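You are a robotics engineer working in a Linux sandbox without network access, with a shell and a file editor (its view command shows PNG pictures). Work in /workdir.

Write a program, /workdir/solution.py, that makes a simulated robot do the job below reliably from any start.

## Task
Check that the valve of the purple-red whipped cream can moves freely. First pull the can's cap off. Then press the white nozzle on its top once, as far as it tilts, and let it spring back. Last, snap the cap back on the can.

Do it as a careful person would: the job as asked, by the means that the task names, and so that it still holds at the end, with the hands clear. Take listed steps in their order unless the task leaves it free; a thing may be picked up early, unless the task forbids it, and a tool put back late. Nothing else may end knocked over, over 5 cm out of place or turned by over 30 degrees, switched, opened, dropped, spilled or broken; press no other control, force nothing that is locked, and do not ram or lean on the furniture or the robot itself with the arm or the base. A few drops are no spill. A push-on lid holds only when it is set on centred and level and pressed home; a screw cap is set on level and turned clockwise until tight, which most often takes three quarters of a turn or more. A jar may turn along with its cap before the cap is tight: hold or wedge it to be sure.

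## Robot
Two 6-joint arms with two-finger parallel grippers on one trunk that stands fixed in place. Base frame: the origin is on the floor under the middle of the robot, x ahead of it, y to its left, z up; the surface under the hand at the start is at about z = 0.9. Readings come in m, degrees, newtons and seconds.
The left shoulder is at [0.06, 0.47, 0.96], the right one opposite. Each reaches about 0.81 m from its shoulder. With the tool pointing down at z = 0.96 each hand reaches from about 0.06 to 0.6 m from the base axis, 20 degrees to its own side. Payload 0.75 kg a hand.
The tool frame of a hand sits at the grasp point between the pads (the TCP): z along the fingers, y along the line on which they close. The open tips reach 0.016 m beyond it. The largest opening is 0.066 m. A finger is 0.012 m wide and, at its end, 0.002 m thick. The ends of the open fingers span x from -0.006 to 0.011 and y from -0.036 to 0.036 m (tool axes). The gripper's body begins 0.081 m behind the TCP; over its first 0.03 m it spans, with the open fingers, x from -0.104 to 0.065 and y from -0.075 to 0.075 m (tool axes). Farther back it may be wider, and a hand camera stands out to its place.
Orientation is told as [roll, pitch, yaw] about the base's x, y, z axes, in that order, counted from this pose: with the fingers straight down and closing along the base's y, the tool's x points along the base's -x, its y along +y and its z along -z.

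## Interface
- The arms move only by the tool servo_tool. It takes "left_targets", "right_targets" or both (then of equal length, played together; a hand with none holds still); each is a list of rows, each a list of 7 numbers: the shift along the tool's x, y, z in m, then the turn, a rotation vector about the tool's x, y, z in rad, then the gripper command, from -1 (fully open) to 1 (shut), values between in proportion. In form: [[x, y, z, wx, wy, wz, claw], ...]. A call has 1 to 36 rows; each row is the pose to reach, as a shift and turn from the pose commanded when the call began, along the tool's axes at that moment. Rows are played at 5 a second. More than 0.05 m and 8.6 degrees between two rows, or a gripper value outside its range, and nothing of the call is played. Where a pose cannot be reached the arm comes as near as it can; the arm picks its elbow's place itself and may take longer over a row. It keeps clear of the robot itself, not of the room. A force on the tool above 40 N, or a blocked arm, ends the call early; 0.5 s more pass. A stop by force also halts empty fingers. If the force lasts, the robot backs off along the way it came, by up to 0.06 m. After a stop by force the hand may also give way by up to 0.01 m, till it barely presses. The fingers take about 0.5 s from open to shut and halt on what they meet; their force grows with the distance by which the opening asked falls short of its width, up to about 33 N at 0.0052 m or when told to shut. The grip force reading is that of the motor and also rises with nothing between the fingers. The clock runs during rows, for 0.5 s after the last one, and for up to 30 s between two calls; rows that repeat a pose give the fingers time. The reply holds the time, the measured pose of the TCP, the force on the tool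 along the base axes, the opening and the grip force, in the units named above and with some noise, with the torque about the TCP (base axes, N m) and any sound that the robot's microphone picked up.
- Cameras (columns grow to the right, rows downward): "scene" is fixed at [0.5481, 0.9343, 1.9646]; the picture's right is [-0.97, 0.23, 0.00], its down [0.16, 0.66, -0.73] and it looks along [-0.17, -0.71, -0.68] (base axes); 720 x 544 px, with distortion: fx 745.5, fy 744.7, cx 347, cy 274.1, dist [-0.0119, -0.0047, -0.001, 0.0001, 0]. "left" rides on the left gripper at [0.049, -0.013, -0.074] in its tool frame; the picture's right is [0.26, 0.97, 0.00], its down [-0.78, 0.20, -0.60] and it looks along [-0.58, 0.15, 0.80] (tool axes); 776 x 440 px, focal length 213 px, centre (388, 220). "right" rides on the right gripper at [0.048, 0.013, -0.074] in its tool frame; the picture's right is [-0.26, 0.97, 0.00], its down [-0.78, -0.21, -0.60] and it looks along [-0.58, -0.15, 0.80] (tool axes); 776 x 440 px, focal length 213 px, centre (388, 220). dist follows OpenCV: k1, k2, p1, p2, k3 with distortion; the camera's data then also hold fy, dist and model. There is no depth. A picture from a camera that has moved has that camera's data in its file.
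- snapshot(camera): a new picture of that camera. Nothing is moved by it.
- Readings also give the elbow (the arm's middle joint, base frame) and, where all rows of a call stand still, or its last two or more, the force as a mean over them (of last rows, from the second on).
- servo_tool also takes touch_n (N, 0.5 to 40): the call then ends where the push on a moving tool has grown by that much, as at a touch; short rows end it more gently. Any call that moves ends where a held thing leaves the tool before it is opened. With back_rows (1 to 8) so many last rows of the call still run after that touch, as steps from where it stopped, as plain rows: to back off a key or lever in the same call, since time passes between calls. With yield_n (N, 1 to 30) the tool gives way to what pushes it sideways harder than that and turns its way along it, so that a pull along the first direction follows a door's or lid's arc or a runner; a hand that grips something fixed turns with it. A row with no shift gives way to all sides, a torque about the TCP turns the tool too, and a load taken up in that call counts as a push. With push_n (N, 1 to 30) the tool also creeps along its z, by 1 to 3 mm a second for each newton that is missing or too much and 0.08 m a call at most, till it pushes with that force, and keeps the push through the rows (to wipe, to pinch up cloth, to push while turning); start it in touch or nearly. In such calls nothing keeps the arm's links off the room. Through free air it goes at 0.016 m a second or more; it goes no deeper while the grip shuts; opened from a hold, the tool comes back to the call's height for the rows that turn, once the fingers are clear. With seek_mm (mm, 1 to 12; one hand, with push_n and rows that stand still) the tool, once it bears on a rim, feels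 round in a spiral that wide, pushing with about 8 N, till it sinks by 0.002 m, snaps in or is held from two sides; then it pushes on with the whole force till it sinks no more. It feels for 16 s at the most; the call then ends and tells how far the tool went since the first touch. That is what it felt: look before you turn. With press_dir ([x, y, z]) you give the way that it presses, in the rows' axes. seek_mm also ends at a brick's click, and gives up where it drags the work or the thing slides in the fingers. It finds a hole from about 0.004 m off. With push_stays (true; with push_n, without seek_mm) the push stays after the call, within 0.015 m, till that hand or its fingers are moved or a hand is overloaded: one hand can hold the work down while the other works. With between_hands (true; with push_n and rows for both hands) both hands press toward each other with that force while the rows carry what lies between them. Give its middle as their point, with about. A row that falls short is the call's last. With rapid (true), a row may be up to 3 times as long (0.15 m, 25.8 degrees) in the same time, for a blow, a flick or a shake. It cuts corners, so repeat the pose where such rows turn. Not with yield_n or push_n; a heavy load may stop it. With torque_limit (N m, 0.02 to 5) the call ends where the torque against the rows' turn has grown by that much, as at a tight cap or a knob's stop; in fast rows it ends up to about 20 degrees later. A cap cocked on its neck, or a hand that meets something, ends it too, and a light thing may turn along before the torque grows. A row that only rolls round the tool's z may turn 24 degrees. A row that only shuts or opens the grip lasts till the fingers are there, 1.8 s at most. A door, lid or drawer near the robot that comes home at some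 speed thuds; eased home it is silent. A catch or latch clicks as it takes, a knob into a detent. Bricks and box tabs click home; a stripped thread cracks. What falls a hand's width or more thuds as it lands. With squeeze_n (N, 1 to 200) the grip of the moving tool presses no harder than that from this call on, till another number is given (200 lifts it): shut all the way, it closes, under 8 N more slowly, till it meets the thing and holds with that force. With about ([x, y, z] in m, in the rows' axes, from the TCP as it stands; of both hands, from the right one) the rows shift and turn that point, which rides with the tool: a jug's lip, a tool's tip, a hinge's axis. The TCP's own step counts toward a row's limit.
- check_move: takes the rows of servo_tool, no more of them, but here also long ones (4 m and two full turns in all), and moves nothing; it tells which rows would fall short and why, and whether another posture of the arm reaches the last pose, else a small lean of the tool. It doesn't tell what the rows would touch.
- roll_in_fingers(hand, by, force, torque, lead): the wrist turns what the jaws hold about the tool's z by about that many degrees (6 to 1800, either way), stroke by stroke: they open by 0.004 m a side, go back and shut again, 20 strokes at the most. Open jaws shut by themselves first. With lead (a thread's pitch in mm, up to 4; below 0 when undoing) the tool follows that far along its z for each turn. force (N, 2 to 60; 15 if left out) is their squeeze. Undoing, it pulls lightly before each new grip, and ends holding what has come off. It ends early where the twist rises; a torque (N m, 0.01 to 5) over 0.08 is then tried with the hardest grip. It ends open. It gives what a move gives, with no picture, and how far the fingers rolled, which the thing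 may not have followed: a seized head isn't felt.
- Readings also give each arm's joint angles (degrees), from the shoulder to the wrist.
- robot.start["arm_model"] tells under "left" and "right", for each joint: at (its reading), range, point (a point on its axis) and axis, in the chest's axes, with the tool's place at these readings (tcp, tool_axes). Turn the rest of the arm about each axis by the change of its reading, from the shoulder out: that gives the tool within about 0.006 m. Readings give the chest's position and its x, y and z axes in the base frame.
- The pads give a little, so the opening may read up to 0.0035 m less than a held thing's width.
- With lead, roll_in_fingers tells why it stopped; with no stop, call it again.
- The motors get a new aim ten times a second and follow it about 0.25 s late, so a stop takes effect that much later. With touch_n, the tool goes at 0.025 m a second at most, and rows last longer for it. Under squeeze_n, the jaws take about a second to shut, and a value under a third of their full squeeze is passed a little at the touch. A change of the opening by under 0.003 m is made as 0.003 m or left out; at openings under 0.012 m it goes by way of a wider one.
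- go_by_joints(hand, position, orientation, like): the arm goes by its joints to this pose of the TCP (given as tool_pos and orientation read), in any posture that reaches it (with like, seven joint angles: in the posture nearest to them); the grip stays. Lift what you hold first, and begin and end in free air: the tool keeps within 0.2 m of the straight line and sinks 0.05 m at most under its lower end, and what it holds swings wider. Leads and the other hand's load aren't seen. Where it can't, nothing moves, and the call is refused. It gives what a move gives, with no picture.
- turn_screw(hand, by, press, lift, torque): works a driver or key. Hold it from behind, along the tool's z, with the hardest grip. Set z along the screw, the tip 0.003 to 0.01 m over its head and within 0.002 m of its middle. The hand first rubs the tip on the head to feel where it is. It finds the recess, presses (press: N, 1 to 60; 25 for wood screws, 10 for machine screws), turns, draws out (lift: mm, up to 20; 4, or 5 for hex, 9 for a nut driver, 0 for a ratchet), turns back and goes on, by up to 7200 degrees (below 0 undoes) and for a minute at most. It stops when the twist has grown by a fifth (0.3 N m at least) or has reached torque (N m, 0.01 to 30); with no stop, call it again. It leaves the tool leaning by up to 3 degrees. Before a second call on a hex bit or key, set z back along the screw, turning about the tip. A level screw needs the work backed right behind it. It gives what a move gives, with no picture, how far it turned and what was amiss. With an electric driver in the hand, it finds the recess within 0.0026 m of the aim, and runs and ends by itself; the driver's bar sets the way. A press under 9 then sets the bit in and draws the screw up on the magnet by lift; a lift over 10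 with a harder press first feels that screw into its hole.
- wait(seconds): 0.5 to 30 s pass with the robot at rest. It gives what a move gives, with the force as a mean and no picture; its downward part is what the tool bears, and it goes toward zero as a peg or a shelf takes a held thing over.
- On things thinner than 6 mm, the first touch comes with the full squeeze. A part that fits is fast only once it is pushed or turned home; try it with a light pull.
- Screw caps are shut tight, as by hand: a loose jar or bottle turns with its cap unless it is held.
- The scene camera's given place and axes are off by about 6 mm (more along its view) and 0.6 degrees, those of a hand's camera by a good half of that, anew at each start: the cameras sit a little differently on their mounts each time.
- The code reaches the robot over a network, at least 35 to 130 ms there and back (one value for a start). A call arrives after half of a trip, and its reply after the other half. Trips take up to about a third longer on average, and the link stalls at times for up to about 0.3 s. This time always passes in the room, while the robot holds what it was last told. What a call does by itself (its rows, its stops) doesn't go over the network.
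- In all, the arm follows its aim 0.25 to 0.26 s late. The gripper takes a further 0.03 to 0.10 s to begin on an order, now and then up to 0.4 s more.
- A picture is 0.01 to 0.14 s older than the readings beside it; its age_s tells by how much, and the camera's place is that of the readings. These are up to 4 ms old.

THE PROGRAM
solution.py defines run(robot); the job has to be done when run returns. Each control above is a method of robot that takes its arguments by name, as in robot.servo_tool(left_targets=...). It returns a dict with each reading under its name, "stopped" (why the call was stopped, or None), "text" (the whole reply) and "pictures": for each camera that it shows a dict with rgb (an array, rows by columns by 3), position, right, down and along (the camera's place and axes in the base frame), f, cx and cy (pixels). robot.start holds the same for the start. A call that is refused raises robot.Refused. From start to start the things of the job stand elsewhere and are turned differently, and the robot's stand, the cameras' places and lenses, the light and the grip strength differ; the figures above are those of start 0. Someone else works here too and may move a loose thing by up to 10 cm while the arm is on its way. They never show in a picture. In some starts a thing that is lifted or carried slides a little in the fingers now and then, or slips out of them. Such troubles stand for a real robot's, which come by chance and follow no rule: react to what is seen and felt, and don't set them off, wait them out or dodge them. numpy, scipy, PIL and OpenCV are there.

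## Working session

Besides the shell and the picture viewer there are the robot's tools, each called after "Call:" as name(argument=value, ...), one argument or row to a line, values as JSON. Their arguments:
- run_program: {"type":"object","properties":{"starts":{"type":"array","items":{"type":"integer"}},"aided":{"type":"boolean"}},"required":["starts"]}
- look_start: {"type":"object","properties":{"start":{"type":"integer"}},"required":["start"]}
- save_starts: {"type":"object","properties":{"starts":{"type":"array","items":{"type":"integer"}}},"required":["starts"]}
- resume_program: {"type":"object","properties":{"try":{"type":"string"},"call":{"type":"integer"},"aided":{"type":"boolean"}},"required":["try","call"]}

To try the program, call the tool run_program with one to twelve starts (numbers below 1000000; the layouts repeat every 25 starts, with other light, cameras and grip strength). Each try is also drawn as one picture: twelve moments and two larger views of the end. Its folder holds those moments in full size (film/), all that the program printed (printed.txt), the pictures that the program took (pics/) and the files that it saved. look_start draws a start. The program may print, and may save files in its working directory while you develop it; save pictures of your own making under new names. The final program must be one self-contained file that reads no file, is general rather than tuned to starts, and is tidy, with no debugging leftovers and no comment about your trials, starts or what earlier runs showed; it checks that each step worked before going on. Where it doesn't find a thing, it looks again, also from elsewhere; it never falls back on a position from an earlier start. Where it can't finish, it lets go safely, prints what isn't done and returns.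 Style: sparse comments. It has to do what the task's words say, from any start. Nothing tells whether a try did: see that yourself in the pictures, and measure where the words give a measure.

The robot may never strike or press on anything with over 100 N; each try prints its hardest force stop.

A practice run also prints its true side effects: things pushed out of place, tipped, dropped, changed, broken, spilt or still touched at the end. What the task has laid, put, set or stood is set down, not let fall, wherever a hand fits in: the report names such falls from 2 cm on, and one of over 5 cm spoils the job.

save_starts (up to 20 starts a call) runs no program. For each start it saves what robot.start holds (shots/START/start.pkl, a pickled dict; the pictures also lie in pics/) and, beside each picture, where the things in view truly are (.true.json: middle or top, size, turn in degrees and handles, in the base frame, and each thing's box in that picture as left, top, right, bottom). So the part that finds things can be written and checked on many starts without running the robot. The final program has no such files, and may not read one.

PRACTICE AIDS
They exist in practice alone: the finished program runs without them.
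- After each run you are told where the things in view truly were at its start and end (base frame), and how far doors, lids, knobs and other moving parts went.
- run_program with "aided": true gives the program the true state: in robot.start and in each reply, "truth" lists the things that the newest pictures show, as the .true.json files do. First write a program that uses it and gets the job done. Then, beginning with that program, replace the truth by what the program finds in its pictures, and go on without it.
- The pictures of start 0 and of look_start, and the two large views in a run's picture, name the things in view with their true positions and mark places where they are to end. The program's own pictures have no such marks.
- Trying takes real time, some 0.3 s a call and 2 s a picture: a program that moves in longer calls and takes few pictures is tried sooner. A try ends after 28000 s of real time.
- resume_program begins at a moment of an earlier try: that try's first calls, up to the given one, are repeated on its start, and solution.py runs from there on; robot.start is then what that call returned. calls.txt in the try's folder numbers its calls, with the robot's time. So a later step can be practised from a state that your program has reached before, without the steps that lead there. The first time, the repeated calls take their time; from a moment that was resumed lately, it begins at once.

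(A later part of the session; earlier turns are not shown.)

View /workdir/runs/009_start22/film.png

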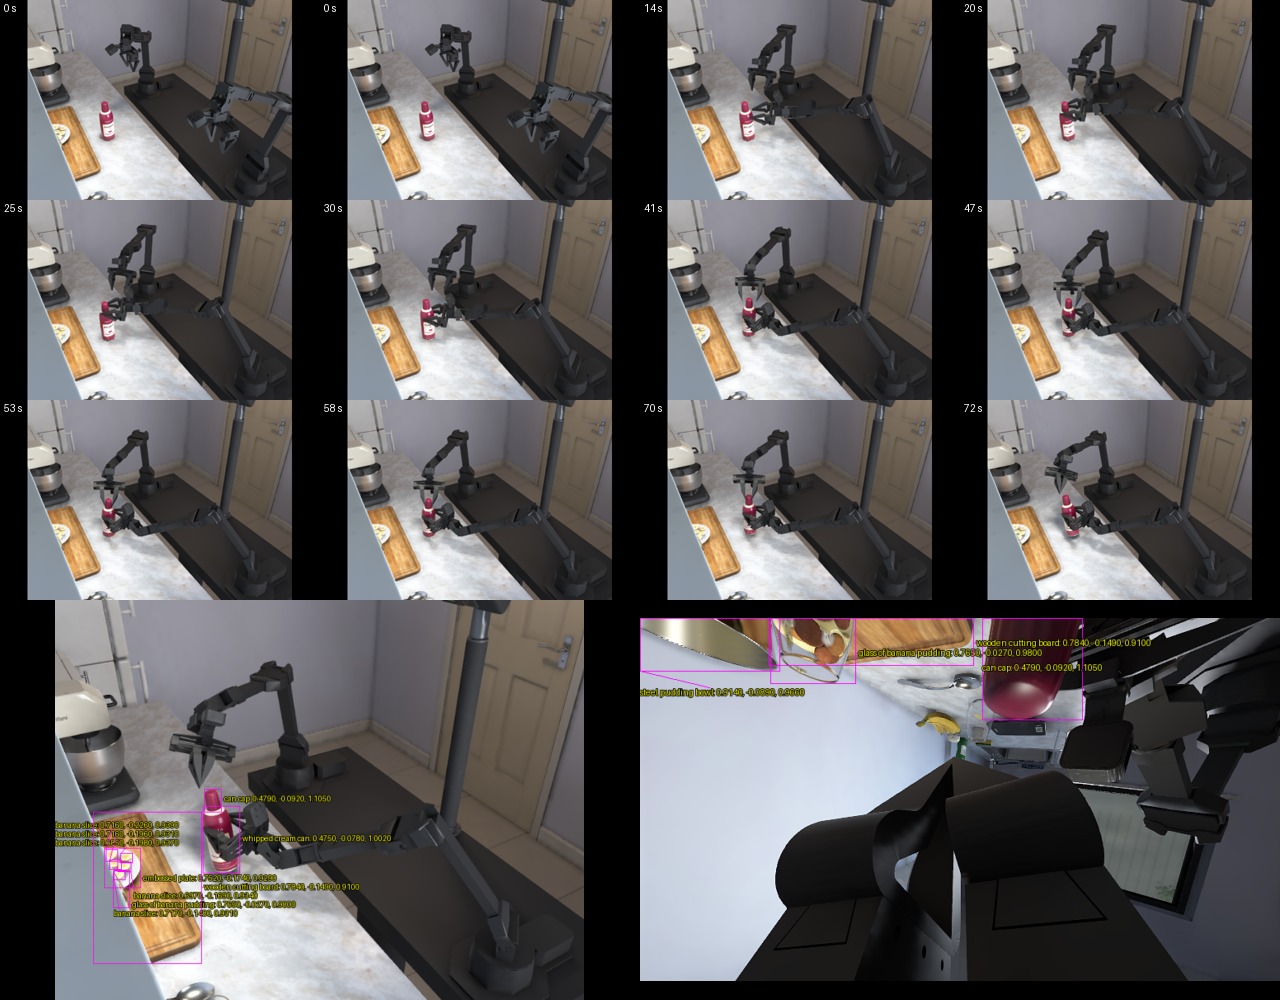

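```bash
cd /workdir && ls && wc -l src/* dev/* && cat mk.sh && cat src/a_see.py
```

```text
dev
mk.sh
pics
runs
shots
solution.py
src
start0
  315 src/a_see.py
  167 src/b_arm.py
  141 src/c_job.py
   54 dev/base.py
   54 dev/cal.py
   21 dev/e1.py
   28 dev/e2.py
   28 dev/e3.py
   17 dev/e4.py
   37 dev/ex.py
   12 dev/f1.py
   47 dev/f2.py
   18 dev/f3.py
   61 dev/harness.py
   31 dev/j1.py
   14 dev/j2.py
   14 dev/j3.py
   27 dev/kin.py
   17 dev/lab.py
   10 dev/p1.py
   16 dev/t1.py
    9 dev/t2.py
   11 dev/t3.py
   15 dev/t4.py
   17 dev/t5.py
    8 dev/t6.py
   16 dev/t7.py
   27 dev/util.py
  144 dev/vis.py
   12 dev/vw.py
    3 dev/x1.py
 1391 total
#!/bin/bash
cd /workdir; cat src/a_see.py src/b_arm.py src/c_job.py > solution.py
[ -n "$1" ] && cat dev/harness.py dev/$1.py >> solution.py
python3 -c "import ast;ast.parse(open('solution.py').read())"
"""Pull the cap off the whipped cream can, tilt its nozzle once, and snap the cap back on."""
from collections import namedtuple
from itertools import permutations, product

import cv2
import numpy as np
from scipy.ndimage import map_coordinates
from scipy.spatial.transform import Rotation

UP = np.array([0.0, 0.0, 1.0])
HAND_DOWN = np.diag([-1.0, 1.0, -1.0])
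COUNTER = 0.9
SEAT = 0.1645
FINGERTIP = np.array([0.0035, 0, 0.016])

# Profiles as (radius, height), with heights counted from where the cap's rim sits.
BODY = np.array([(32.5, -160), (32.5, -34.5), (31.6, -26.5), (30.1, -19.5), (27.1, -12.5), (24.4, -8)]) / 1000
CAP = np.array([(17.2, 0), (15.1, 36), (14.1, 40.2), (12.8, 42), (6, 42.5), (0.5, 42.7)]) / 1000
NOZZLE_TOP = 0.034
NOZZLE_RADIUS = 0.004
# The pale labels, in degrees round the can from the side that the nozzle is pressed toward.
LABELS = ((101, 165), (207, 327))

Place = namedtuple("Place", "seat axis")
Shape = namedtuple("Shape", "probes edges")


class Trouble(Exception):
    pass


class Lost(Trouble):
    pass


def unit(v):
    return v / np.linalg.norm(v, axis=-1, keepdims=True)


def wrap(degrees):
    return (degrees + 180) % 360 - 180


def heading(degrees):
    angle = np.radians(degrees)
    return np.stack([np.cos(angle), np.sin(angle), 0 * angle], -1)


def bearing(v):
    return np.degrees(np.arctan2(v[1], v[0]))


def swing(a, b):
    """The shortest rotation that takes direction a to direction b."""
    normal = np.cross(a, b)
    sine = np.linalg.norm(normal)
    return Rotation.from_rotvec(normal * np.arctan2(sine, a @ b) / max(sine, 1e-9)).as_matrix()


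def pointing(azimuth, dip, roll=0.0):
    upright = Rotation.from_euler("yz", [dip - 90, azimuth], degrees=True).as_matrix()
    return upright @ HAND_DOWN @ Rotation.from_euler("z", roll, degrees=True).as_matrix()


class View:
    def __init__(self, picture, mount=(0, 0, 0)):
        u, _, v = np.linalg.svd(np.array([picture[key] for key in ("right", "down", "along")], float))
        self.axes = u @ v
        self.eye = np.array(picture["position"]) + np.array(mount) @ self.axes
        self.focal = np.array([picture["f"], picture.get("fy", picture["f"])])
        self.centre = np.array([picture["cx"], picture["cy"]])
        self.dist = np.array(picture.get("dist", np.zeros(5)), float)
        self.rgb = np.asarray(picture["rgb"]).astype(np.float32)
        self.size = np.array(self.rgb.shape[1::-1])
        r, g, b = cv2.split(cv2.GaussianBlur(self.rgb, (0, 0), 0.8))
        hue = (b - g) / (np.abs(r - g) + 6)
        strength = np.clip(((r - g) / (r + g + 12) - 0.04) / 0.18, 0, 1)
        self.red = strength * np.clip(hue / 0.16 + 1, 0, 1) * (hue < 0.9)

    def project(self, points):
        local = (points - self.eye) @ self.axes.T
        xy = local[..., :2] / np.maximum(local[..., 2:], 1e-3)
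        if self.dist.any():
            k1, k2, p1, p2, k3 = self.dist
            xy = np.clip(xy, -1.5, 1.5)
            rr = (xy * xy).sum(-1, keepdims=True)
            xy = xy * (1 + rr * (k1 + rr * (k2 + rr * k3)) + 2 * xy @ [[p2], [p1]]) + rr * [p2, p1]
        return xy * self.focal + self.centre

    def inside(self, pixels):
        return ((pixels > 4) & (pixels < self.size - 4)).all(-1)

    def across(self, points, tangents, normals):
        """Pixels of points on an edge, and the outward direction across the edge there."""
        pixels = self.project(points)
        out = unit(self.project(points + 1e-4 * unit(tangents)) - pixels + 1e-9)[:, ::-1] * [1, -1]
        facing = ((self.project(points + 1e-4 * normals) - pixels) * out).sum(1)
        return pixels, out * np.where(facing < 0, -1, 1)[:, None]


def sample(image, pixels):
    if image.ndim == 3:
        return np.stack([sample(image[..., i], pixels) for i in range(3)], -1)
    return map_coordinates(image, [pixels[..., 1] - 0.5, pixels[..., 0] - 0.5], order=1, mode="nearest")


def lattice(span, step):
    span, step = np.broadcast_to(span, 3), np.broadcast_to(step, 3)
    ticks = [np.arange(-(s // d), s // d + 1) * d for s, d in zip(span, step)]
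    return np.stack(np.meshgrid(*ticks), -1).reshape(-1, 3)


def finger_edges(opening):
    """Points, tangents and outward normals of the fingers' outline, in tool axes."""
    edges = []
    for side in (1, -1):
        for start, along, normal, length, count in (
            ((-0.005, 0, 0), (-0.38, 0.11 * side, -1), (-1, 0, 0), 0.04, 12),
            ((0.005, 0.0003 * side, 0), (0.19, 0.44 * side, -1), (0, side, 0), 0.034, 12),
            ((-0.006, 0, 0), (1, 0, 0), (0, 0, 1), 0.009, 4),
        ):
            tip = FINGERTIP + [0, side * opening / 2, 0] + start
            edges += [(tip + d * np.array(along), along, normal) for d in np.linspace(0.003, length, count)]
    return np.array(edges, float).transpose(1, 0, 2)


def mount_error(shots):
    """How far a hand camera sits from its given place, in its own axes, by the outline of the fingers."""
    best = np.zeros(3)
    for span, step, blur in ((0.0121, 0.001, 1.8), (0.00101, 0.00025, 0.7)):
        shifts = best + lattice(np.array([1, 1, 2]) * span, np.array([1, 1, 2]) * step)
        score = -0.05 * ((shifts / [0.01, 0.01, 0.02]) ** 2).sum(1)
        for view, position, rotation, opening in shots:
            points, tangents, normals = finger_edges(opening) @ rotation.T
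            out = view.across(points + position, tangents, normals)[1] * blur
            grey = cv2.GaussianBlur(np.sqrt(view.rgb.mean(2)), (0, 0), blur / 2)
            pixels = view.project(points + position - (shifts @ view.axes)[:, None])
            rise = sample(grey, pixels + out) - sample(grey, pixels - out)
            score += np.sqrt(np.maximum(rise, -0.4 * rise)).mean(1)
        best = shifts[np.argmax(score)]
    return best


def stations(profile, count):
    """Radius, height and outward normal at points spread along a profile."""
    at = (np.arange(count) + 0.5) / count * (len(profile) - 1)
    i = at.astype(int)
    along = profile[i + 1] - profile[i]
    return np.c_[profile[i] + along * (at - i)[:, None], unit(along)[:, ::-1] * [1, -1]]


def facing(eye, place):
    """The eye's distance from the axis and height along it, and the directions toward it and to the side."""
    height = (eye - place.seat) @ place.axis
    toward = eye - place.seat - np.multiply.outer(height, place.axis)
    return np.linalg.norm(toward, axis=-1), height, unit(toward), np.cross(place.axis, unit(toward))


def flanks(eye, place, profile, count):
    distance, height, toward, side = facing(eye, place)
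    r, z, nr, nz = np.tile(stations(profile, count), (2, 1)).T
    angle = np.arccos(np.clip((nr * r + nz * (z - height)) / (nr * distance), -1, 1)) * np.repeat([1, -1], count)
    out = np.outer(np.cos(angle), toward) + np.outer(np.sin(angle), side)
    points = place.seat + out * r[:, None] + np.outer(z, place.axis)
    normals = out * nr[:, None] + np.outer(nz, place.axis)
    return points, np.cross(normals, points - eye), normals


def hoop(eye, place, ring, sign, count):
    toward, side = facing(eye, place)[2:]
    angle = np.radians(np.linspace(-60, 60, count))
    out = np.outer(np.cos(angle), toward) + np.outer(np.sin(angle), side)
    points = place.seat + out * ring[0] + place.axis * ring[1]
    return points, np.cross(place.axis, out), np.tile(sign * place.axis, (count, 1))


def crown(eye, place, profile, count):
    toward, side = facing(eye, place)[2:]
    sight = unit(place.seat + place.axis * profile[-1, 1] - eye)
    angle = np.radians(np.linspace(-60, 60, count))
    normals = np.outer(np.cos(angle), np.cross(side, sight)) + np.outer(np.sin(angle), side)
    r, z = stations(profile, 24)[:, :2].T
    for _ in range(2):
        out = unit(normals - np.outer(normals @ place.axis, place.axis) - 1e-6 * toward)
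        rays = place.seat + out[:, None] * r[:, None] + np.outer(z, place.axis) - eye
        rays = rays[np.arange(count), np.argmax((rays * normals[:, None]).sum(2) / (rays @ sight), 1)]
        normals = unit(normals - unit(rays) * (normals * unit(rays)).sum(1)[:, None])
    return eye + rays, np.cross(normals, rays), normals


def body_edges(eye, place):
    return [flanks(eye, place, BODY[:2], 30), flanks(eye, place, BODY[1:], 20), hoop(eye, place, BODY[-1], 1, 30)]


def cap_edges(eye, place):
    return [flanks(eye, place, CAP[:2], 20), crown(eye, place, CAP[1:], 14), hoop(eye, place, CAP[0], -1, 20)]


def can_edges(eye, place):
    return body_edges(eye, place) + cap_edges(eye, place)


def edge_offsets(view, pixels, out, reach):
    """How far outward of each pixel the red ends, and how clear that edge is."""
    steps = np.arange(-reach - 3, reach + 3.1, 0.5)
    line = pixels[:, None] + out[:, None] * steps[:, None]
    colour = sum(sample(view.rgb, line + a * (out[:, ::-1] * [1, -1])[:, None]) for a in (-1, 0, 1)) / 3
    red = sample(view.red, line)
    jump = np.linalg.norm(colour[:, 7:-5] + colour[:, 8:-4] - colour[:, 5:-7] - colour[:, 4:-8], axis=2) / 2
    drop = np.maximum(red[:, :-12], red[:, 3:-9]) - np.maximum(red[:, 12:], red[:, 10:-2])
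    steps = steps[6:-6]
    score = np.sqrt(jump) * np.clip(drop + (0.5 if reach < 5 else 0.2), 0, 1) * (1 - 0.4 * (steps / reach) ** 2)
    rows = np.arange(len(pixels))[:, None]
    peak = np.clip(np.argmax(score, 1), 1, len(steps) - 2)
    for _ in range(3):
        peak = np.clip(peak + np.argmax(jump[rows, peak[:, None] + [-1, 0, 1]], 1) - 1, 1, len(steps) - 2)
    a, b, c = jump[rows, peak[:, None] + [-1, 0, 1]].T
    offsets = steps[peak] + 0.25 * np.clip((c - a) / np.maximum(2 * b - a - c, 1e-3), -1, 1)
    found = (score.max(1) > 1) & (b > 8) & (b >= a) & (b >= c) & view.inside(pixels + out * offsets[:, None])
    return offsets, found * np.sqrt(np.minimum(b / 50, 1))


def fit(view, edges, guess, lean):
    """The place whose outline best matches the picture, and the share of that outline that is matched."""
    place = guess
    prior = np.diag(1 / np.array([0.02, 0.02, 0.02, lean, lean]) ** 2)
    for reach in (10, 6, 4, 3, 3):
        points, tangents, normals = (np.vstack(part) for part in zip(*edges(view.eye, place)))
        pixels, out = view.across(points, tangents, normals)
        offsets, found = edge_offsets(view, pixels, out, reach)
        hinges = np.array(facing(view.eye, place)[2:])
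        moves = [*np.eye(3), *(np.cross(hinge, points - place.seat) for hinge in hinges)]
        slopes = np.stack([((view.project(points + 1e-5 * m) - pixels) * out).sum(1) / 1e-5 for m in moves], 1)
        back = np.r_[guess.seat - place.seat, hinges @ np.cross(place.axis, guess.axis)]
        change = np.zeros(5)
        for width in np.geomspace(reach, max(reach / 5, 0.5), 6):
            weighted = slopes.T * found / (1 + ((offsets - slopes @ change) / width) ** 2) ** 2
            change = np.linalg.solve(weighted @ slopes + prior, weighted @ offsets + prior @ back)
        place = Place(place.seat + change[:3], unit(place.axis + np.cross(change[3:] @ hinges, place.axis)))
    matched = found / (1 + (offsets - slopes @ change) ** 4)
    return place, matched.sum() / max(view.inside(pixels).sum(), len(pixels) / 3)


def patch(profile, count, weight, angles=(-55, -25, 0, 25, 55), margin=0.0):
    """Probes (toward the eye, sideways, up, weight) at these angles round a profile."""
    r, z = stations(profile, count)[:, :2].T + [[margin], [0]]
    share = np.full(count, weight / count / len(angles))
    return np.vstack([np.c_[r * x, r * y, z, share] for x, y, _ in heading(np.array(angles))])


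def border(profile, count, weight):
    return np.vstack([patch(profile, count, weight * share, (-77, 77), margin)
                      for margin, share in ((-0.0025, 1), (0.0025, -0.5), (0.007, -0.5))])


SHOULDER = np.vstack([(BODY[0, 0], -0.058), BODY[2:-1]])
BODY_PROBES = np.vstack([patch(SHOULDER, 6, 0.4), border(SHOULDER, 6, 0.35), border(BODY[:2], 8, 0.25),
                         patch(np.array([BODY[-1], CAP[0]]), 1, -0.2)])
CAP_PROBES = np.vstack([patch(CAP[:2], 5, 0.5), border(CAP[:3], 6, 0.5), patch(CAP[-3:] + [0, 0.006], 2, -0.2)])
CAPPED_CAN = Shape(np.vstack([BODY_PROBES * [1, 1, 1, 0.65], CAP_PROBES * [1, 1, 1, 0.35]]), can_edges)
OPEN_CAN = Shape(BODY_PROBES, body_edges)
LONE_CAP = Shape(CAP_PROBES, cap_edges)


def search(view, probes, guess, span, leans=(0,)):
    """The place within span of the guess where the picture's red best fills the probes, and its score."""
    red = np.pad(cv2.GaussianBlur(view.red, (0, 0), 1.0), 1)
    core = probes[probes[:, 3] > 0, 2][:5]
    found = []

    def redness(points):
        pixels = np.clip(view.project(points) + 1, 0, view.size + 1).astype(int)
        return red[pixels[..., 1], pixels[..., 0]]

    for lean in leans:
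        seat, reach = guess.seat, np.array(span)
        axis = unit(guess.axis + np.radians(lean) * facing(view.eye, guess)[3])
        for step in (0.006, 0.003, 0.0015):
            seats = seat + lattice(reach, step)
            likely = sum(redness(seats + axis * z) for z in core) + 0.05 * np.cos(np.arange(len(seats)))
            seats = seats[np.argsort(-likely)[:6000]]
            toward, side = facing(view.eye, Place(seats, axis))[2:]
            frames = np.stack([toward, side, np.broadcast_to(axis, side.shape)], 1)
            score = redness(seats[:, None] + probes[:, :3] @ frames) @ probes[:, 3]
            score -= 0.02 * (((seats - guess.seat) / np.maximum(span, 0.02)) ** 2).sum(1)
            seat, reach = seats[np.argmax(score)], np.minimum(reach, 2.01 * step)
        found.append((Place(seat, axis), score.max()))
    return max(found, key=lambda pair: pair[1])


def locate(view, shape, guess, span, leans=(0,), lean=0.015):
    """Where a shape stands near the guess, or None."""
    rough, score = search(view, shape.probes, guess, span, leans)
    # Glossy flanks look pale, so the red alone makes the can seem farther away than it is.
    starts = [Place(rough.seat + (view.eye - rough.seat) * nearer, rough.axis) for nearer in (0, 0.05, 0.1)]
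    place, match = max((fit(view, shape.edges, start, lean) for start in [*starts, guess]), key=lambda pair: pair[1])
    return place if score > 0.4 and match > 0.35 else None


def label_turn(sightings):
    """The bearing of the side that the nozzle is to be pressed toward, read from the labels."""
    angles = np.arange(0, 360, 3.0)
    pale = np.zeros(len(angles))
    for view, place in sightings:
        out = heading(angles) @ swing(UP, place.axis).T
        points = place.seat + out * BODY[0, 0] + np.linspace(-0.118, -0.064, 10)[:, None, None] * place.axis
        pixels = view.project(points)
        seen = view.inside(pixels) * np.clip(out @ facing(view.eye, place)[2] - 0.35, 0, 0.3)
        red = sample(view.red, pixels)
        pale += (seen * ((1 - red) * np.clip(sample(view.rgb[..., 1], pixels) / 40 - 1, 0, 1) - red)).sum(0)
    label = sum((angles > low) & (angles < high) for low, high in LABELS) * 2 - 1
    score = np.array([pale @ np.roll(label, i) for i in range(len(angles))])
    weights = np.exp(score - score.max())
    best = angles[np.argmax(score)]
    return bearing((weights * (np.abs(wrap(angles - best)) < 30)) @ heading(angles))
```

```bash
cd /workdir && cat src/b_arm.py src/c_job.py
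```

```text
class Arm:
    """One arm: its kinematics, its friction, and what its camera has seen of the can."""

    JOINTS = [0, 1, 3, 4, 5, 6]
    SLACK = np.radians([0.3, 1.8, 0.65, 0.4, 0.4, 0.4])
    STILL = np.radians([0.04, 0.06, 0.06, 0.2, 0.15, 0.2])
    STIFFNESS = np.array([160, 220, 360, 150, 170, 150])

    def __init__(self, job, name):
        self.job, self.name = job, name
        start = job.robot.start
        model, chest = start["arm_model"][name], np.array(start["chest axes"])
        self.home, self.limits = np.radians(model["at"])[self.JOINTS], np.radians(model["range"])[self.JOINTS].T
        self.points = np.array(model["point"])[self.JOINTS] @ chest + start["chest position"]
        self.hinges = unit(np.array(model["axis"])[self.JOINTS] @ chest)
        self.tcp = np.array(model["tcp"]) @ chest + start["chest position"]
        self.tool = Rotation.from_matrix((np.array(model["tool_axes"]) @ chest).T).as_matrix()
        self.aim = self.joints()
        self.lag, self.way, self.slack = np.zeros(6), np.ones(6), self.SLACK
        self.claw, self.mount = -1.0, np.zeros(3)
        self.can = self.azimuth = self.dip = None

    def read(self, what):
        return np.array(self.job.reading[f"{self.name}_{what}"])

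    def pose(self):
        turn = Rotation.from_euler("xyz", self.read("orientation"), degrees=True)
        return self.read("tool_pos"), turn.as_matrix() @ HAND_DOWN

    def joints(self):
        coarse = np.radians(self.read("joint angles"))[self.JOINTS]
        fine = self.solve(*self.pose(), coarse)
        return coarse if fine is None else fine

    def forward(self, joints):
        turn, shift, points, hinges = np.eye(3), np.zeros(3), [], []
        steps = Rotation.from_rotvec(self.hinges * (joints - self.home)[:, None]).as_matrix()
        for hinge, point, step in zip(self.hinges, self.points, steps):
            points.append(turn @ point + shift)
            hinges.append(turn @ hinge)
            shift, turn = shift + turn @ (point - step @ point), turn @ step
        position = turn @ self.tcp + shift
        return position, turn @ self.tool, np.hstack([np.cross(hinges, position - np.array(points)), hinges]).T

    def solve(self, position, rotation, joints):
        for _ in range(30):
            at, turned, jacobian = self.forward(joints)
            error = np.r_[position - at, Rotation.from_matrix(rotation @ turned.T).as_rotvec()]
            if np.abs(error).max() < 2e-5:
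                return joints
            step = np.linalg.solve(jacobian.T @ jacobian + 1e-5 * np.eye(6), jacobian.T @ error)
            joints = np.clip(joints + step * min(1, 0.4 / np.abs(step).max()), *self.limits)
        return None

    def posture(self, position, rotation, wrist):
        """Joint angles for a pose, with the elbow up and the wrist bent down (1) or up (-1)."""
        waist = bearing(position - 0.2 * rotation[:, 2] - self.points[0]) * self.hinges[0, 2]
        return self.solve(position, rotation, np.radians([waist, 0, 110, 0, 35 * wrist, 0]))

    def travel(self, position, rotation, wrist):
        before, aim = self.joints(), self.posture(position, rotation, wrist)
        if aim is None:
            raise Trouble(f"the {self.name} hand can't reach that far")
        self.job.call("go_by_joints", hand=self.name, position=position.tolist(),
                      orientation=Rotation.from_matrix(rotation @ HAND_DOWN).as_euler("xyz", degrees=True).tolist(),
                      like=np.insert(np.degrees(aim), 2, 0).tolist())
        reached = self.joints()
        self.aim = self.solve(position, rotation, reached)
        self.lag, self.way = self.aim - reached, np.where(reached < before, -1, 1)

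    def play(self, aims, **options):
        """Send the motors through these joint aims; False if the robot stopped them early."""
        origin, axes, _ = self.forward(self.aim)
        rows = []
        for aim in aims:
            position, rotation, _ = self.forward(aim)
            turn = Rotation.from_matrix(axes.T @ rotation).as_rotvec()
            rows.append([*((position - origin) @ axes).tolist(), *turn.tolist(), self.claw])
        self.job.call("servo_tool", **{f"{self.name}_targets": rows}, **options)
        stopped = self.job.reading["stopped"]
        self.aim = self.joints() if stopped else aims[-1]
        return not stopped

    def ramp(self, aim, pace=0.015):
        stretch = np.abs(self.forward(aim)[2] @ (aim - self.aim))
        count = int(np.ceil(max(np.linalg.norm(stretch[:3]) / pace, np.linalg.norm(stretch[3:]) / 0.1, 1)))
        return list(np.linspace(self.aim, aim, count + 1)[1:])

    def grip(self, claw):
        self.claw = claw
        self.play([self.aim] * 4)
        return self.read("opening")

    def follow(self, path):
        """Lead the joints along a path through free air, taking up the slack of each one that turns round."""
        way, aims, led = self.way, [], np.zeros(6, bool)
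        for last, joints in zip(path, path[1:]):
            going = np.abs(joints - last) * len(path) > 2 * self.STILL
            way, led = np.where(going, np.sign(joints - last), way), led | going
            lag = self.lag + (way - self.way) * self.slack / 2
            aims = aims or self.ramp(np.where(led, last + lag, self.aim), 0.025)
            aims.append(np.where(led, joints + lag, self.aim))
        if not self.play(aims + aims[-1:]):
            raise Trouble(f"the {self.name} hand met something")
        reached = self.joints()
        stuck = np.abs(reached - path[0]) < 0.2 * np.abs(path[-1] - path[0])
        lag = np.where(led, self.aim - reached + stuck * way * 0.05 * self.SLACK, self.lag)
        slack = np.clip((self.slack + np.abs(lag - self.lag)) / 2, 0.3 * self.SLACK, 2 * self.SLACK)
        self.lag, self.way, self.slack = lag, way, np.where(way == self.way, self.slack, slack)

    def move(self, position, rotation, pace=0.012, trims=0):
        origin, axes = self.pose()
        turn = Rotation.from_matrix(axes.T @ rotation).as_rotvec()
        count = max(np.linalg.norm(position - origin) / pace, np.linalg.norm(turn) / 0.08)
        path = [self.joints()]
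        if np.linalg.norm(position - origin) > 0.005 or np.linalg.norm(turn) > 0.015:
            for part in np.linspace(0, 1, min(int(count), 27) + 2)[1:]:
                step = Rotation.from_rotvec(turn * part).as_matrix()
                path.append(self.solve(origin + (position - origin) * part, axes @ step, path[-1]))
                if path[-1] is None:
                    raise Trouble(f"the {self.name} hand can't reach that far")
            self.follow(path)
        for _ in range(trims):
            miss, joints = position - self.pose()[0], self.joints()
            step = np.r_[0.8 * np.linalg.solve(self.forward(joints)[2][:3, :3], miss), 0, 0, 0]
            if np.linalg.norm(miss) > 0.0008 and (np.abs(step) > self.STILL).any():
                self.follow([joints, joints + step])

    def bear(self, joints, force, pace=0.015):
        """Aim so far past these joint angles that the hand, held there, pushes with about this force."""
        bend = force @ self.forward(joints)[2][:3] / self.STIFFNESS
        friction = np.clip(bend, -self.slack / 2, self.slack / 2) - self.way * self.slack / 2
        aims = self.ramp(joints + self.lag + friction + bend, pace)
        return self.play(aims + aims[-1:] * 2)

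    def relax(self):
        self.bear(self.joints(), np.zeros(3))

    def view(self):
        return View(self.job.picture(self.name), self.mount)

    def beside(self, back, height, azimuth=None):
        """The hand's pose that far short of the can's axis and that high over the cap's seat."""
        azimuth = self.azimuth if azimuth is None else azimuth
        level = swing(UP, self.can.axis)
        return self.can.seat + level @ (height * UP - back * heading(azimuth)), level @ pointing(azimuth, self.dip)

    def track(self, shape, span=0.015):
        view = self.view()
        place = locate(view, shape, self.can, span)
        if place is None:
            raise Lost("the can isn't where it was")
        self.can = place
        return view

    def close_in(self, back, height):
        """Come up to the can's axis in steps, looking after each."""
        for back in (back, 0, 0, 0, 0):
            self.move(*self.beside(back, height), trims=0 if back else 2)
            self.track(CAPPED_CAN)
            miss = np.abs((self.beside(0, height)[0] - self.pose()[0]) @ self.pose()[1])
            if (miss < [0.003, 0.0012, 0.003]).all():
                return
        if (miss > [0.006, 0.003, 0.006]).any():
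            raise Lost("the hand doesn't settle at the can")


Plan = namedtuple("Plan", "cost holder opener grasp hold reach hold_dip reach_dip side")

NECK = 0.006
HOLD = -0.0375
CAP_GRIP = 0.024


def stances(arm, seat, poses, dips, wrist):
    """For each way to face the can: the cost and the dip of the arm's best posture through these poses."""
    found = {}
    radial = bearing(seat - arm.points[0])
    for offset, dip in product(range(-30, 31, 10), dips):
        cost = (offset / 22) ** 2 + ((dip - dips[0]) / 25) ** 2
        for back, height in poses:
            position = seat + height * UP - back * heading(radial + offset)
            joints = arm.posture(position, pointing(radial + offset, dip), wrist)
            if joints is None:
                break
            _, _, elbow, forearm, bend, _ = np.degrees(joints)
            if not (42 < elbow < 158 and abs(forearm) < 70 and bend * wrist > 14):
                break
            cost += (max(80 - elbow, 0) / 20) ** 2 + (max(28 - bend * wrist, 0) / 10) ** 2
        else:
            found[radial + offset] = min(found.get(radial + offset, (np.inf,)), (cost, dip))
    return found


def make_plan(arms, seat, turn):
    """Share out the work and turn the can so that a finger's back can press the nozzle toward the can's side."""
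    plans = []
    for holder, opener in permutations(arms):
        holds = stances(holder, seat, [(0.1, NECK), (0, HOLD)], (0, -10), -1)
        reaches = stances(opener, seat, [(0, CAP_GRIP), (0, 0.07)], (38, 46, 30, 22), 1)
        for grasp, hold, reach, side in product(holds, holds, reaches, (1, -1)):
            askew = wrap(turn + hold - grasp - reach - side * 82)
            cost = (holds[grasp][0] / 2 + holds[hold][0] + 2 * reaches[reach][0] + (askew / 12) ** 2
                    + (hold != grasp) + ((hold - grasp) / 30) ** 2 + (max(95 - abs(hold - reach), 0) / 8) ** 2)
            plans.append(Plan(cost, holder, opener, grasp, hold, reach, holds[hold][1], reaches[reach][1], side))
    if not plans:
        raise Trouble("the can is out of reach")
    return min(plans, key=lambda plan: plan.cost)


class Job:
    def __init__(self, robot):
        self.robot, self.reading = robot, robot.start
        self.arms = [Arm(self, name) for name in ("left", "right")]
        self.holder = self.opener = self.plan = None

    def call(self, name, **arguments):
        self.reading = getattr(self.robot, name)(**arguments)

    def picture(self, camera):
        return self.robot.snapshot(camera=camera)["pictures"][camera]

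    def survey(self):
        """Find the can from afar, then with each hand's camera; gives its seat and its turn."""
        scene = View(self.picture("scene"))
        middle = Place(np.array([0.5, 0, COUNTER + SEAT]), UP)
        rough, score = search(scene, CAPPED_CAN.probes, middle, (0.35, 0.45, 0))
        sightings = [(scene, fit(scene, can_edges, rough, 0.003)[0])]
        for arm in self.arms:
            shots = [(View(self.robot.start["pictures"][arm.name]), *arm.pose(), arm.read("opening"))]
            arm.can, arm.azimuth, arm.dip = rough, bearing(rough.seat - arm.points[0]), 42
            arm.travel(*arm.beside(0.16, 0.045), 1)
            picture = self.picture(arm.name)
            arm.mount = mount_error(shots + [(View(picture), *arm.pose(), arm.read("opening"))])
            view = View(picture, arm.mount)
            arm.can = locate(view, CAPPED_CAN, rough, (0.13, 0.13, 0.05), (-9, -4.5, 0, 4.5, 9))
            if arm.can is None:
                raise Lost("the can isn't where it was")
            sightings.append((view, arm.can))
        return np.mean([place.seat for _, place in sightings], 0), label_turn(sightings)

    def take_can(self):
        plan = self.plan = make_plan(self.arms, *self.survey())
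        holder, opener = self.holder, self.opener = plan.holder, plan.opener
        holder.azimuth, holder.dip = plan.grasp, plan.hold_dip
        opener.azimuth, opener.dip = plan.reach, plan.reach_dip
        holder.travel(*holder.beside(0.1, NECK), -1)
        holder.track(CAPPED_CAN, 0.037)
        holder.close_in(0.045, NECK)
        holder.move(*holder.beside(0, HOLD), pace=0.006, trims=1)
        holder.relax()
        if not 0.057 < holder.grip(1) < 0.0652:
            raise Lost("the can isn't between the fingers")
        if plan.hold != plan.grasp:
            holder.move(*holder.beside(0, HOLD, plan.hold))
        holder.bear(holder.joints(), -18 * UP)

    def pull_cap(self):
        opener = self.opener
        opener.travel(*opener.beside(0.09, CAP_GRIP + 0.01), 1)
        opener.track(CAPPED_CAN, 0.037)
        opener.close_in(0.04, CAP_GRIP)
        opener.relax()
        if not 0.029 < opener.grip(1) < 0.037:
            raise Trouble("the cap isn't between the fingers")
        opener.track(CAPPED_CAN, 0.007)
        start, joints = opener.pose()[0], opener.joints()
        for force in range(6, 60, 4):
            opener.bear(joints, force * opener.can.axis)
            if "heard" in self.reading["text"] or (opener.pose()[0] - start)[2] > 0.03:
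                break
        opener.move(*opener.beside(0, CAP_GRIP + 0.046))

    def finger_back(self):
        """In tool axes, the spot on the back of the finger that presses the nozzle."""
        return FINGERTIP + [0, self.plan.side * (self.opener.read("opening") / 2 + 0.0076), -0.015]

    def nozzle_pose(self, gap, lift=0.0):
        """The pose with the finger's back that far from the nozzle's top, and the way to press."""
        opener, side = self.opener, self.plan.side
        level = swing(UP, opener.can.axis)
        rotation = level @ pointing(opener.azimuth, opener.dip, -side * 18)
        way = level @ heading(opener.azimuth + side * 82)
        spot = opener.can.seat + (NOZZLE_TOP + lift) * opener.can.axis - (NOZZLE_RADIUS + gap) * way
        return spot - rotation @ self.finger_back(), rotation, way

    def press_nozzle(self):
        opener = self.opener
        opener.move(*self.nozzle_pose(0.016, 0.03)[:2])
        opener.move(*self.nozzle_pose(0.014)[:2])
        opener.track(OPEN_CAN)
        opener.move(*self.nozzle_pose(0.005)[:2], trims=2)
        opener.track(OPEN_CAN)
        opener.move(*self.nozzle_pose(0.003)[:2], trims=2)
        opener.relax()
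        joints, way = opener.joints(), self.nozzle_pose(0)[2]
        for force in range(3, 60, 3):
            opener.bear(joints, force * way)
            opener.track(OPEN_CAN, 0.007)
            off = opener.pose()[0] + opener.pose()[1] @ self.finger_back() - opener.can.seat - NOZZLE_TOP * opener.can.axis
            print("   PUSH", force, np.array([off @ way + NOZZLE_RADIUS, off @ np.cross(way, UP) * self.plan.side, off @ opener.can.axis]) * 1000, round(-opener.read("wrist_force") @ way, 1), self.holder.read("wrist_force"))
            if np.linalg.norm(opener.read("wrist_force")) > 33:
                break
        self.picture("scene")
        opener.bear(joints, -3 * way)
        opener.track(OPEN_CAN)
```

```bash
cd /workdir && cat dev/harness.py dev/x1.py dev/vw.py dev/util.py; ls runs
```

```text
# ---------------------------------------------------------------- development harness
import pickle, os, sys, time, traceback
np.set_printoptions(precision=1, suppress=True, linewidth=220)
LOCS = []; SPY = []
class Spy:
    def __init__(s, robot, replay=None):
        s.r = robot; s.Refused = robot.Refused; s.n = 0; s.truth = {}; s.old = []; s.log = []
        s.start = robot.start
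        if replay:
            old = pickle.load(open(f'/workdir/runs/{replay[0]}/spy.pkl', 'rb'))
            s.start = old[0]; s.old = old[1:replay[1] + 1]
        s.log.append(s.start); s.note(s.start); s.last = s.start
    def note(s, o):
        for t in o.get('truth', []) or []: s.truth[t['name']] = t
    def tline(s):
        T = s.truth; out = ''
        for n in ('whipped cream can', 'can cap'):
            if n in T: out += f" {n[-3:]}={(np.array(T[n]['centre']) * 1000).round().astype(int)}/{T[n].get('tilt')}/{T[n].get('yaw')}"
        if 'cream nozzle' in T: out += f" noz={T['cream nozzle']['now']},{T.get('valve stem', {}).get('now')}"
        return out
    def __getattr__(s, name):
        def call(**k):
            o = s.old.pop(0) if s.old else getattr(s.r, name)(**k)
            s.n += 1; s.log.append(o); s.note(o)
            who = '/'.join(f.name for f in traceback.extract_stack()[:-1] if f.name not in ('call', 'play', 'run', '<module>', 'picture', 'view'))
            who = '/'.join(who.split('/')[-2:])
            if name != 'snapshot':
                s.last = o
                h = k.get('hand') or ('left' if 'left_targets' in k else 'right')
                heard = [l for l in o['text'].split('\n') if l.startswith('heard')]
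                print(f"#{s.n} {who} {h[0]} t={o['clock']} p={np.array(o[h + '_tool_pos']) * 1000} F={np.array(o[h + '_wrist_force']).round().astype(int)} op={o[h + '_opening'] * 1000:.1f}{s.tline()} {heard or ''} {o['stopped'] or ''}")
            else: print(f"#{s.n} {who} snap {k['camera']}")
            return o
        return call
    def dump(s):
        pickle.dump(s.log, open('spy.pkl', 'wb')); pickle.dump(LOCS, open('locs.pkl', 'wb'))
def spy_on():
    g = globals(); fit0, search0, plan0, mount0, move0, loc0 = fit, search, make_plan, mount_error, Arm.move, locate; Q = []
    def fit1(*a, **k):
        o = fit0(*a, **k); Q.append(o[1]); return o
    def search1(*a, **k):
        o = search0(*a, **k); Q.append(o[1]); return o
    def loc1(view, shape, guess, *a, **k):
        Q.clear(); p = loc0(view, shape, guess, *a, **k)
        LOCS.append((SPY[0].n, view.eye, shape.edges.__name__, tuple(guess), a, k, p and tuple(p)))
        print(f'     loc {shape.edges.__name__[:-6]}', (np.array(Q) * 100).round().astype(int), p and f'seat={p.seat * 1000} lean={np.degrees(p.axis[:2])} moved={(p.seat - guess.seat) * 1000}'); return p
    def plan1(arms, seat, turn):
        p = plan0(arms, seat, turn); print(f'     PLAN turn={turn:.0f} holder={p.holder.name}', np.array([p.cost, *p[3:]])); return p
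    def mount1(shots):
        m = mount0(shots); print('     mount', m * 1000); return m
    def move1(s, p, R, *a, **k):
        move0(s, p, R, *a, **k); pm, Rm = s.pose()
        print(f'     move miss={(pm - p) * 1000} {np.degrees(Rotation.from_matrix(Rm @ R.T).magnitude()):.1f}deg q={np.degrees(s.joints()).round().astype(int)}')
    g.update(locate=loc1, fit=fit1, search=search1, make_plan=plan1, mount_error=mount1); Arm.move = move1
def dev_run(robot, body, replay=None):
    out = sys.stdout; sys.stdout = open('log.txt', 'w'); spy = Spy(robot, replay); SPY[:] = [spy]; spy_on()
    try: body(spy)
    except Exception: traceback.print_exc(file=sys.stdout)
    spy.dump(); sys.stdout.close(); sys.stdout = out
def body(robot):
    j = Job(robot); j.take_can(); j.pull_cap(); j.press_nozzle()
def run(robot): dev_run(robot, body)
import sys; sys.path[:0]=['dev','.']
from util import load,grid,save,pickle,glob
import importlib; from solution import *
def spy(run): return pickle.load(open(f'/workdir/runs/{run}/spy.pkl','rb'))
def over(v,edges,place,z=2,pad=30,reach=3,gamma=0.7):
    P,T,N=(np.vstack(a) for a in zip(*edges(v.eye,place))); uv,n=v.across(P,T,N); off,ok=edge_offsets(v,uv,n,reach)
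    lo=np.maximum(uv.min(0)-pad,0).astype(int); hi=np.minimum(uv.max(0)+pad,v.size).astype(int)
    im=cv2.resize((255*(v.rgb[lo[1]:hi[1],lo[0]:hi[0]]/255)**gamma).astype(np.uint8),None,fx=z,fy=z,interpolation=cv2.INTER_CUBIC)
    for p,nn,o,k in zip(uv,n,off,ok):
        cv2.circle(im,tuple(((p-lo)*z).astype(int)),1,(0,255,0) if k else (0,120,255),-1)
        if k: cv2.line(im,tuple(((p-lo)*z).astype(int)),tuple(((p+nn*o-lo)*z).astype(int)),(255,255,0),1)
    return im
import numpy as np, cv2, json, pickle, glob, os
def load(path):
    p = json.load(open(path[:-4] + '.json'))
    p = {k: (np.array(v) if isinstance(v, list) else v) for k, v in p.items()}
    p['rgb'] = cv2.imread(path)[:, :, ::-1].copy()
    return p
def start(i): return pickle.load(open(f'/workdir/shots/{i}/start.pkl', 'rb'))
def truth(i):
    th = {}
    for c in ['scene', 'left', 'right']:
        for t in json.load(open(f'/workdir/shots/{i}/pics/000_{c}.true.json'))['things']: th.setdefault(t['name'], t)
    return th
def grid(ims, n):
    h = max(i.shape[0] for i in ims); w = max(i.shape[1] for i in ims)
    ims = [cv2.copyMakeBorder(i, 0, h - i.shape[0], 0, w - i.shape[1], 0) for i in ims]
    while len(ims) % n: ims.append(np.zeros_like(ims[0]))
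    return np.vstack([np.hstack(ims[i:i + n]) for i in range(0, len(ims), n)])
def save(name, rgb): cv2.imwrite('/workdir/pics/' + name, rgb[:, :, ::-1])
def overlay(v, marks, z=3, pad=25, reach=3):
    from vis import find_edges
    P, uv, n, off, ok, _ = find_edges(v, marks, reach)
    lo = np.maximum(uv.min(0) - pad, 0).astype(int); hi = np.minimum(uv.max(0) + pad, v.red.shape[::-1]).astype(int)
    im = cv2.resize(v.rgb[lo[1]:hi[1], lo[0]:hi[0]].astype(np.uint8), None, fx=z, fy=z, interpolation=cv2.INTER_CUBIC)
    for p, nn, o, k in zip(uv, n, off, ok):
        cv2.circle(im, tuple(((p - lo) * z).astype(int)), 1, (0, 255, 0) if k else (0, 120, 255), -1)
        if k: cv2.line(im, tuple(((p - lo) * z).astype(int)), tuple(((p + nn * o - lo) * z).astype(int)), (255, 255, 0), 1)
    return im
003_start13
004_start13
005_start13
006_start13
007_start13
008_start15
008_start22
009_start15
009_start22
```

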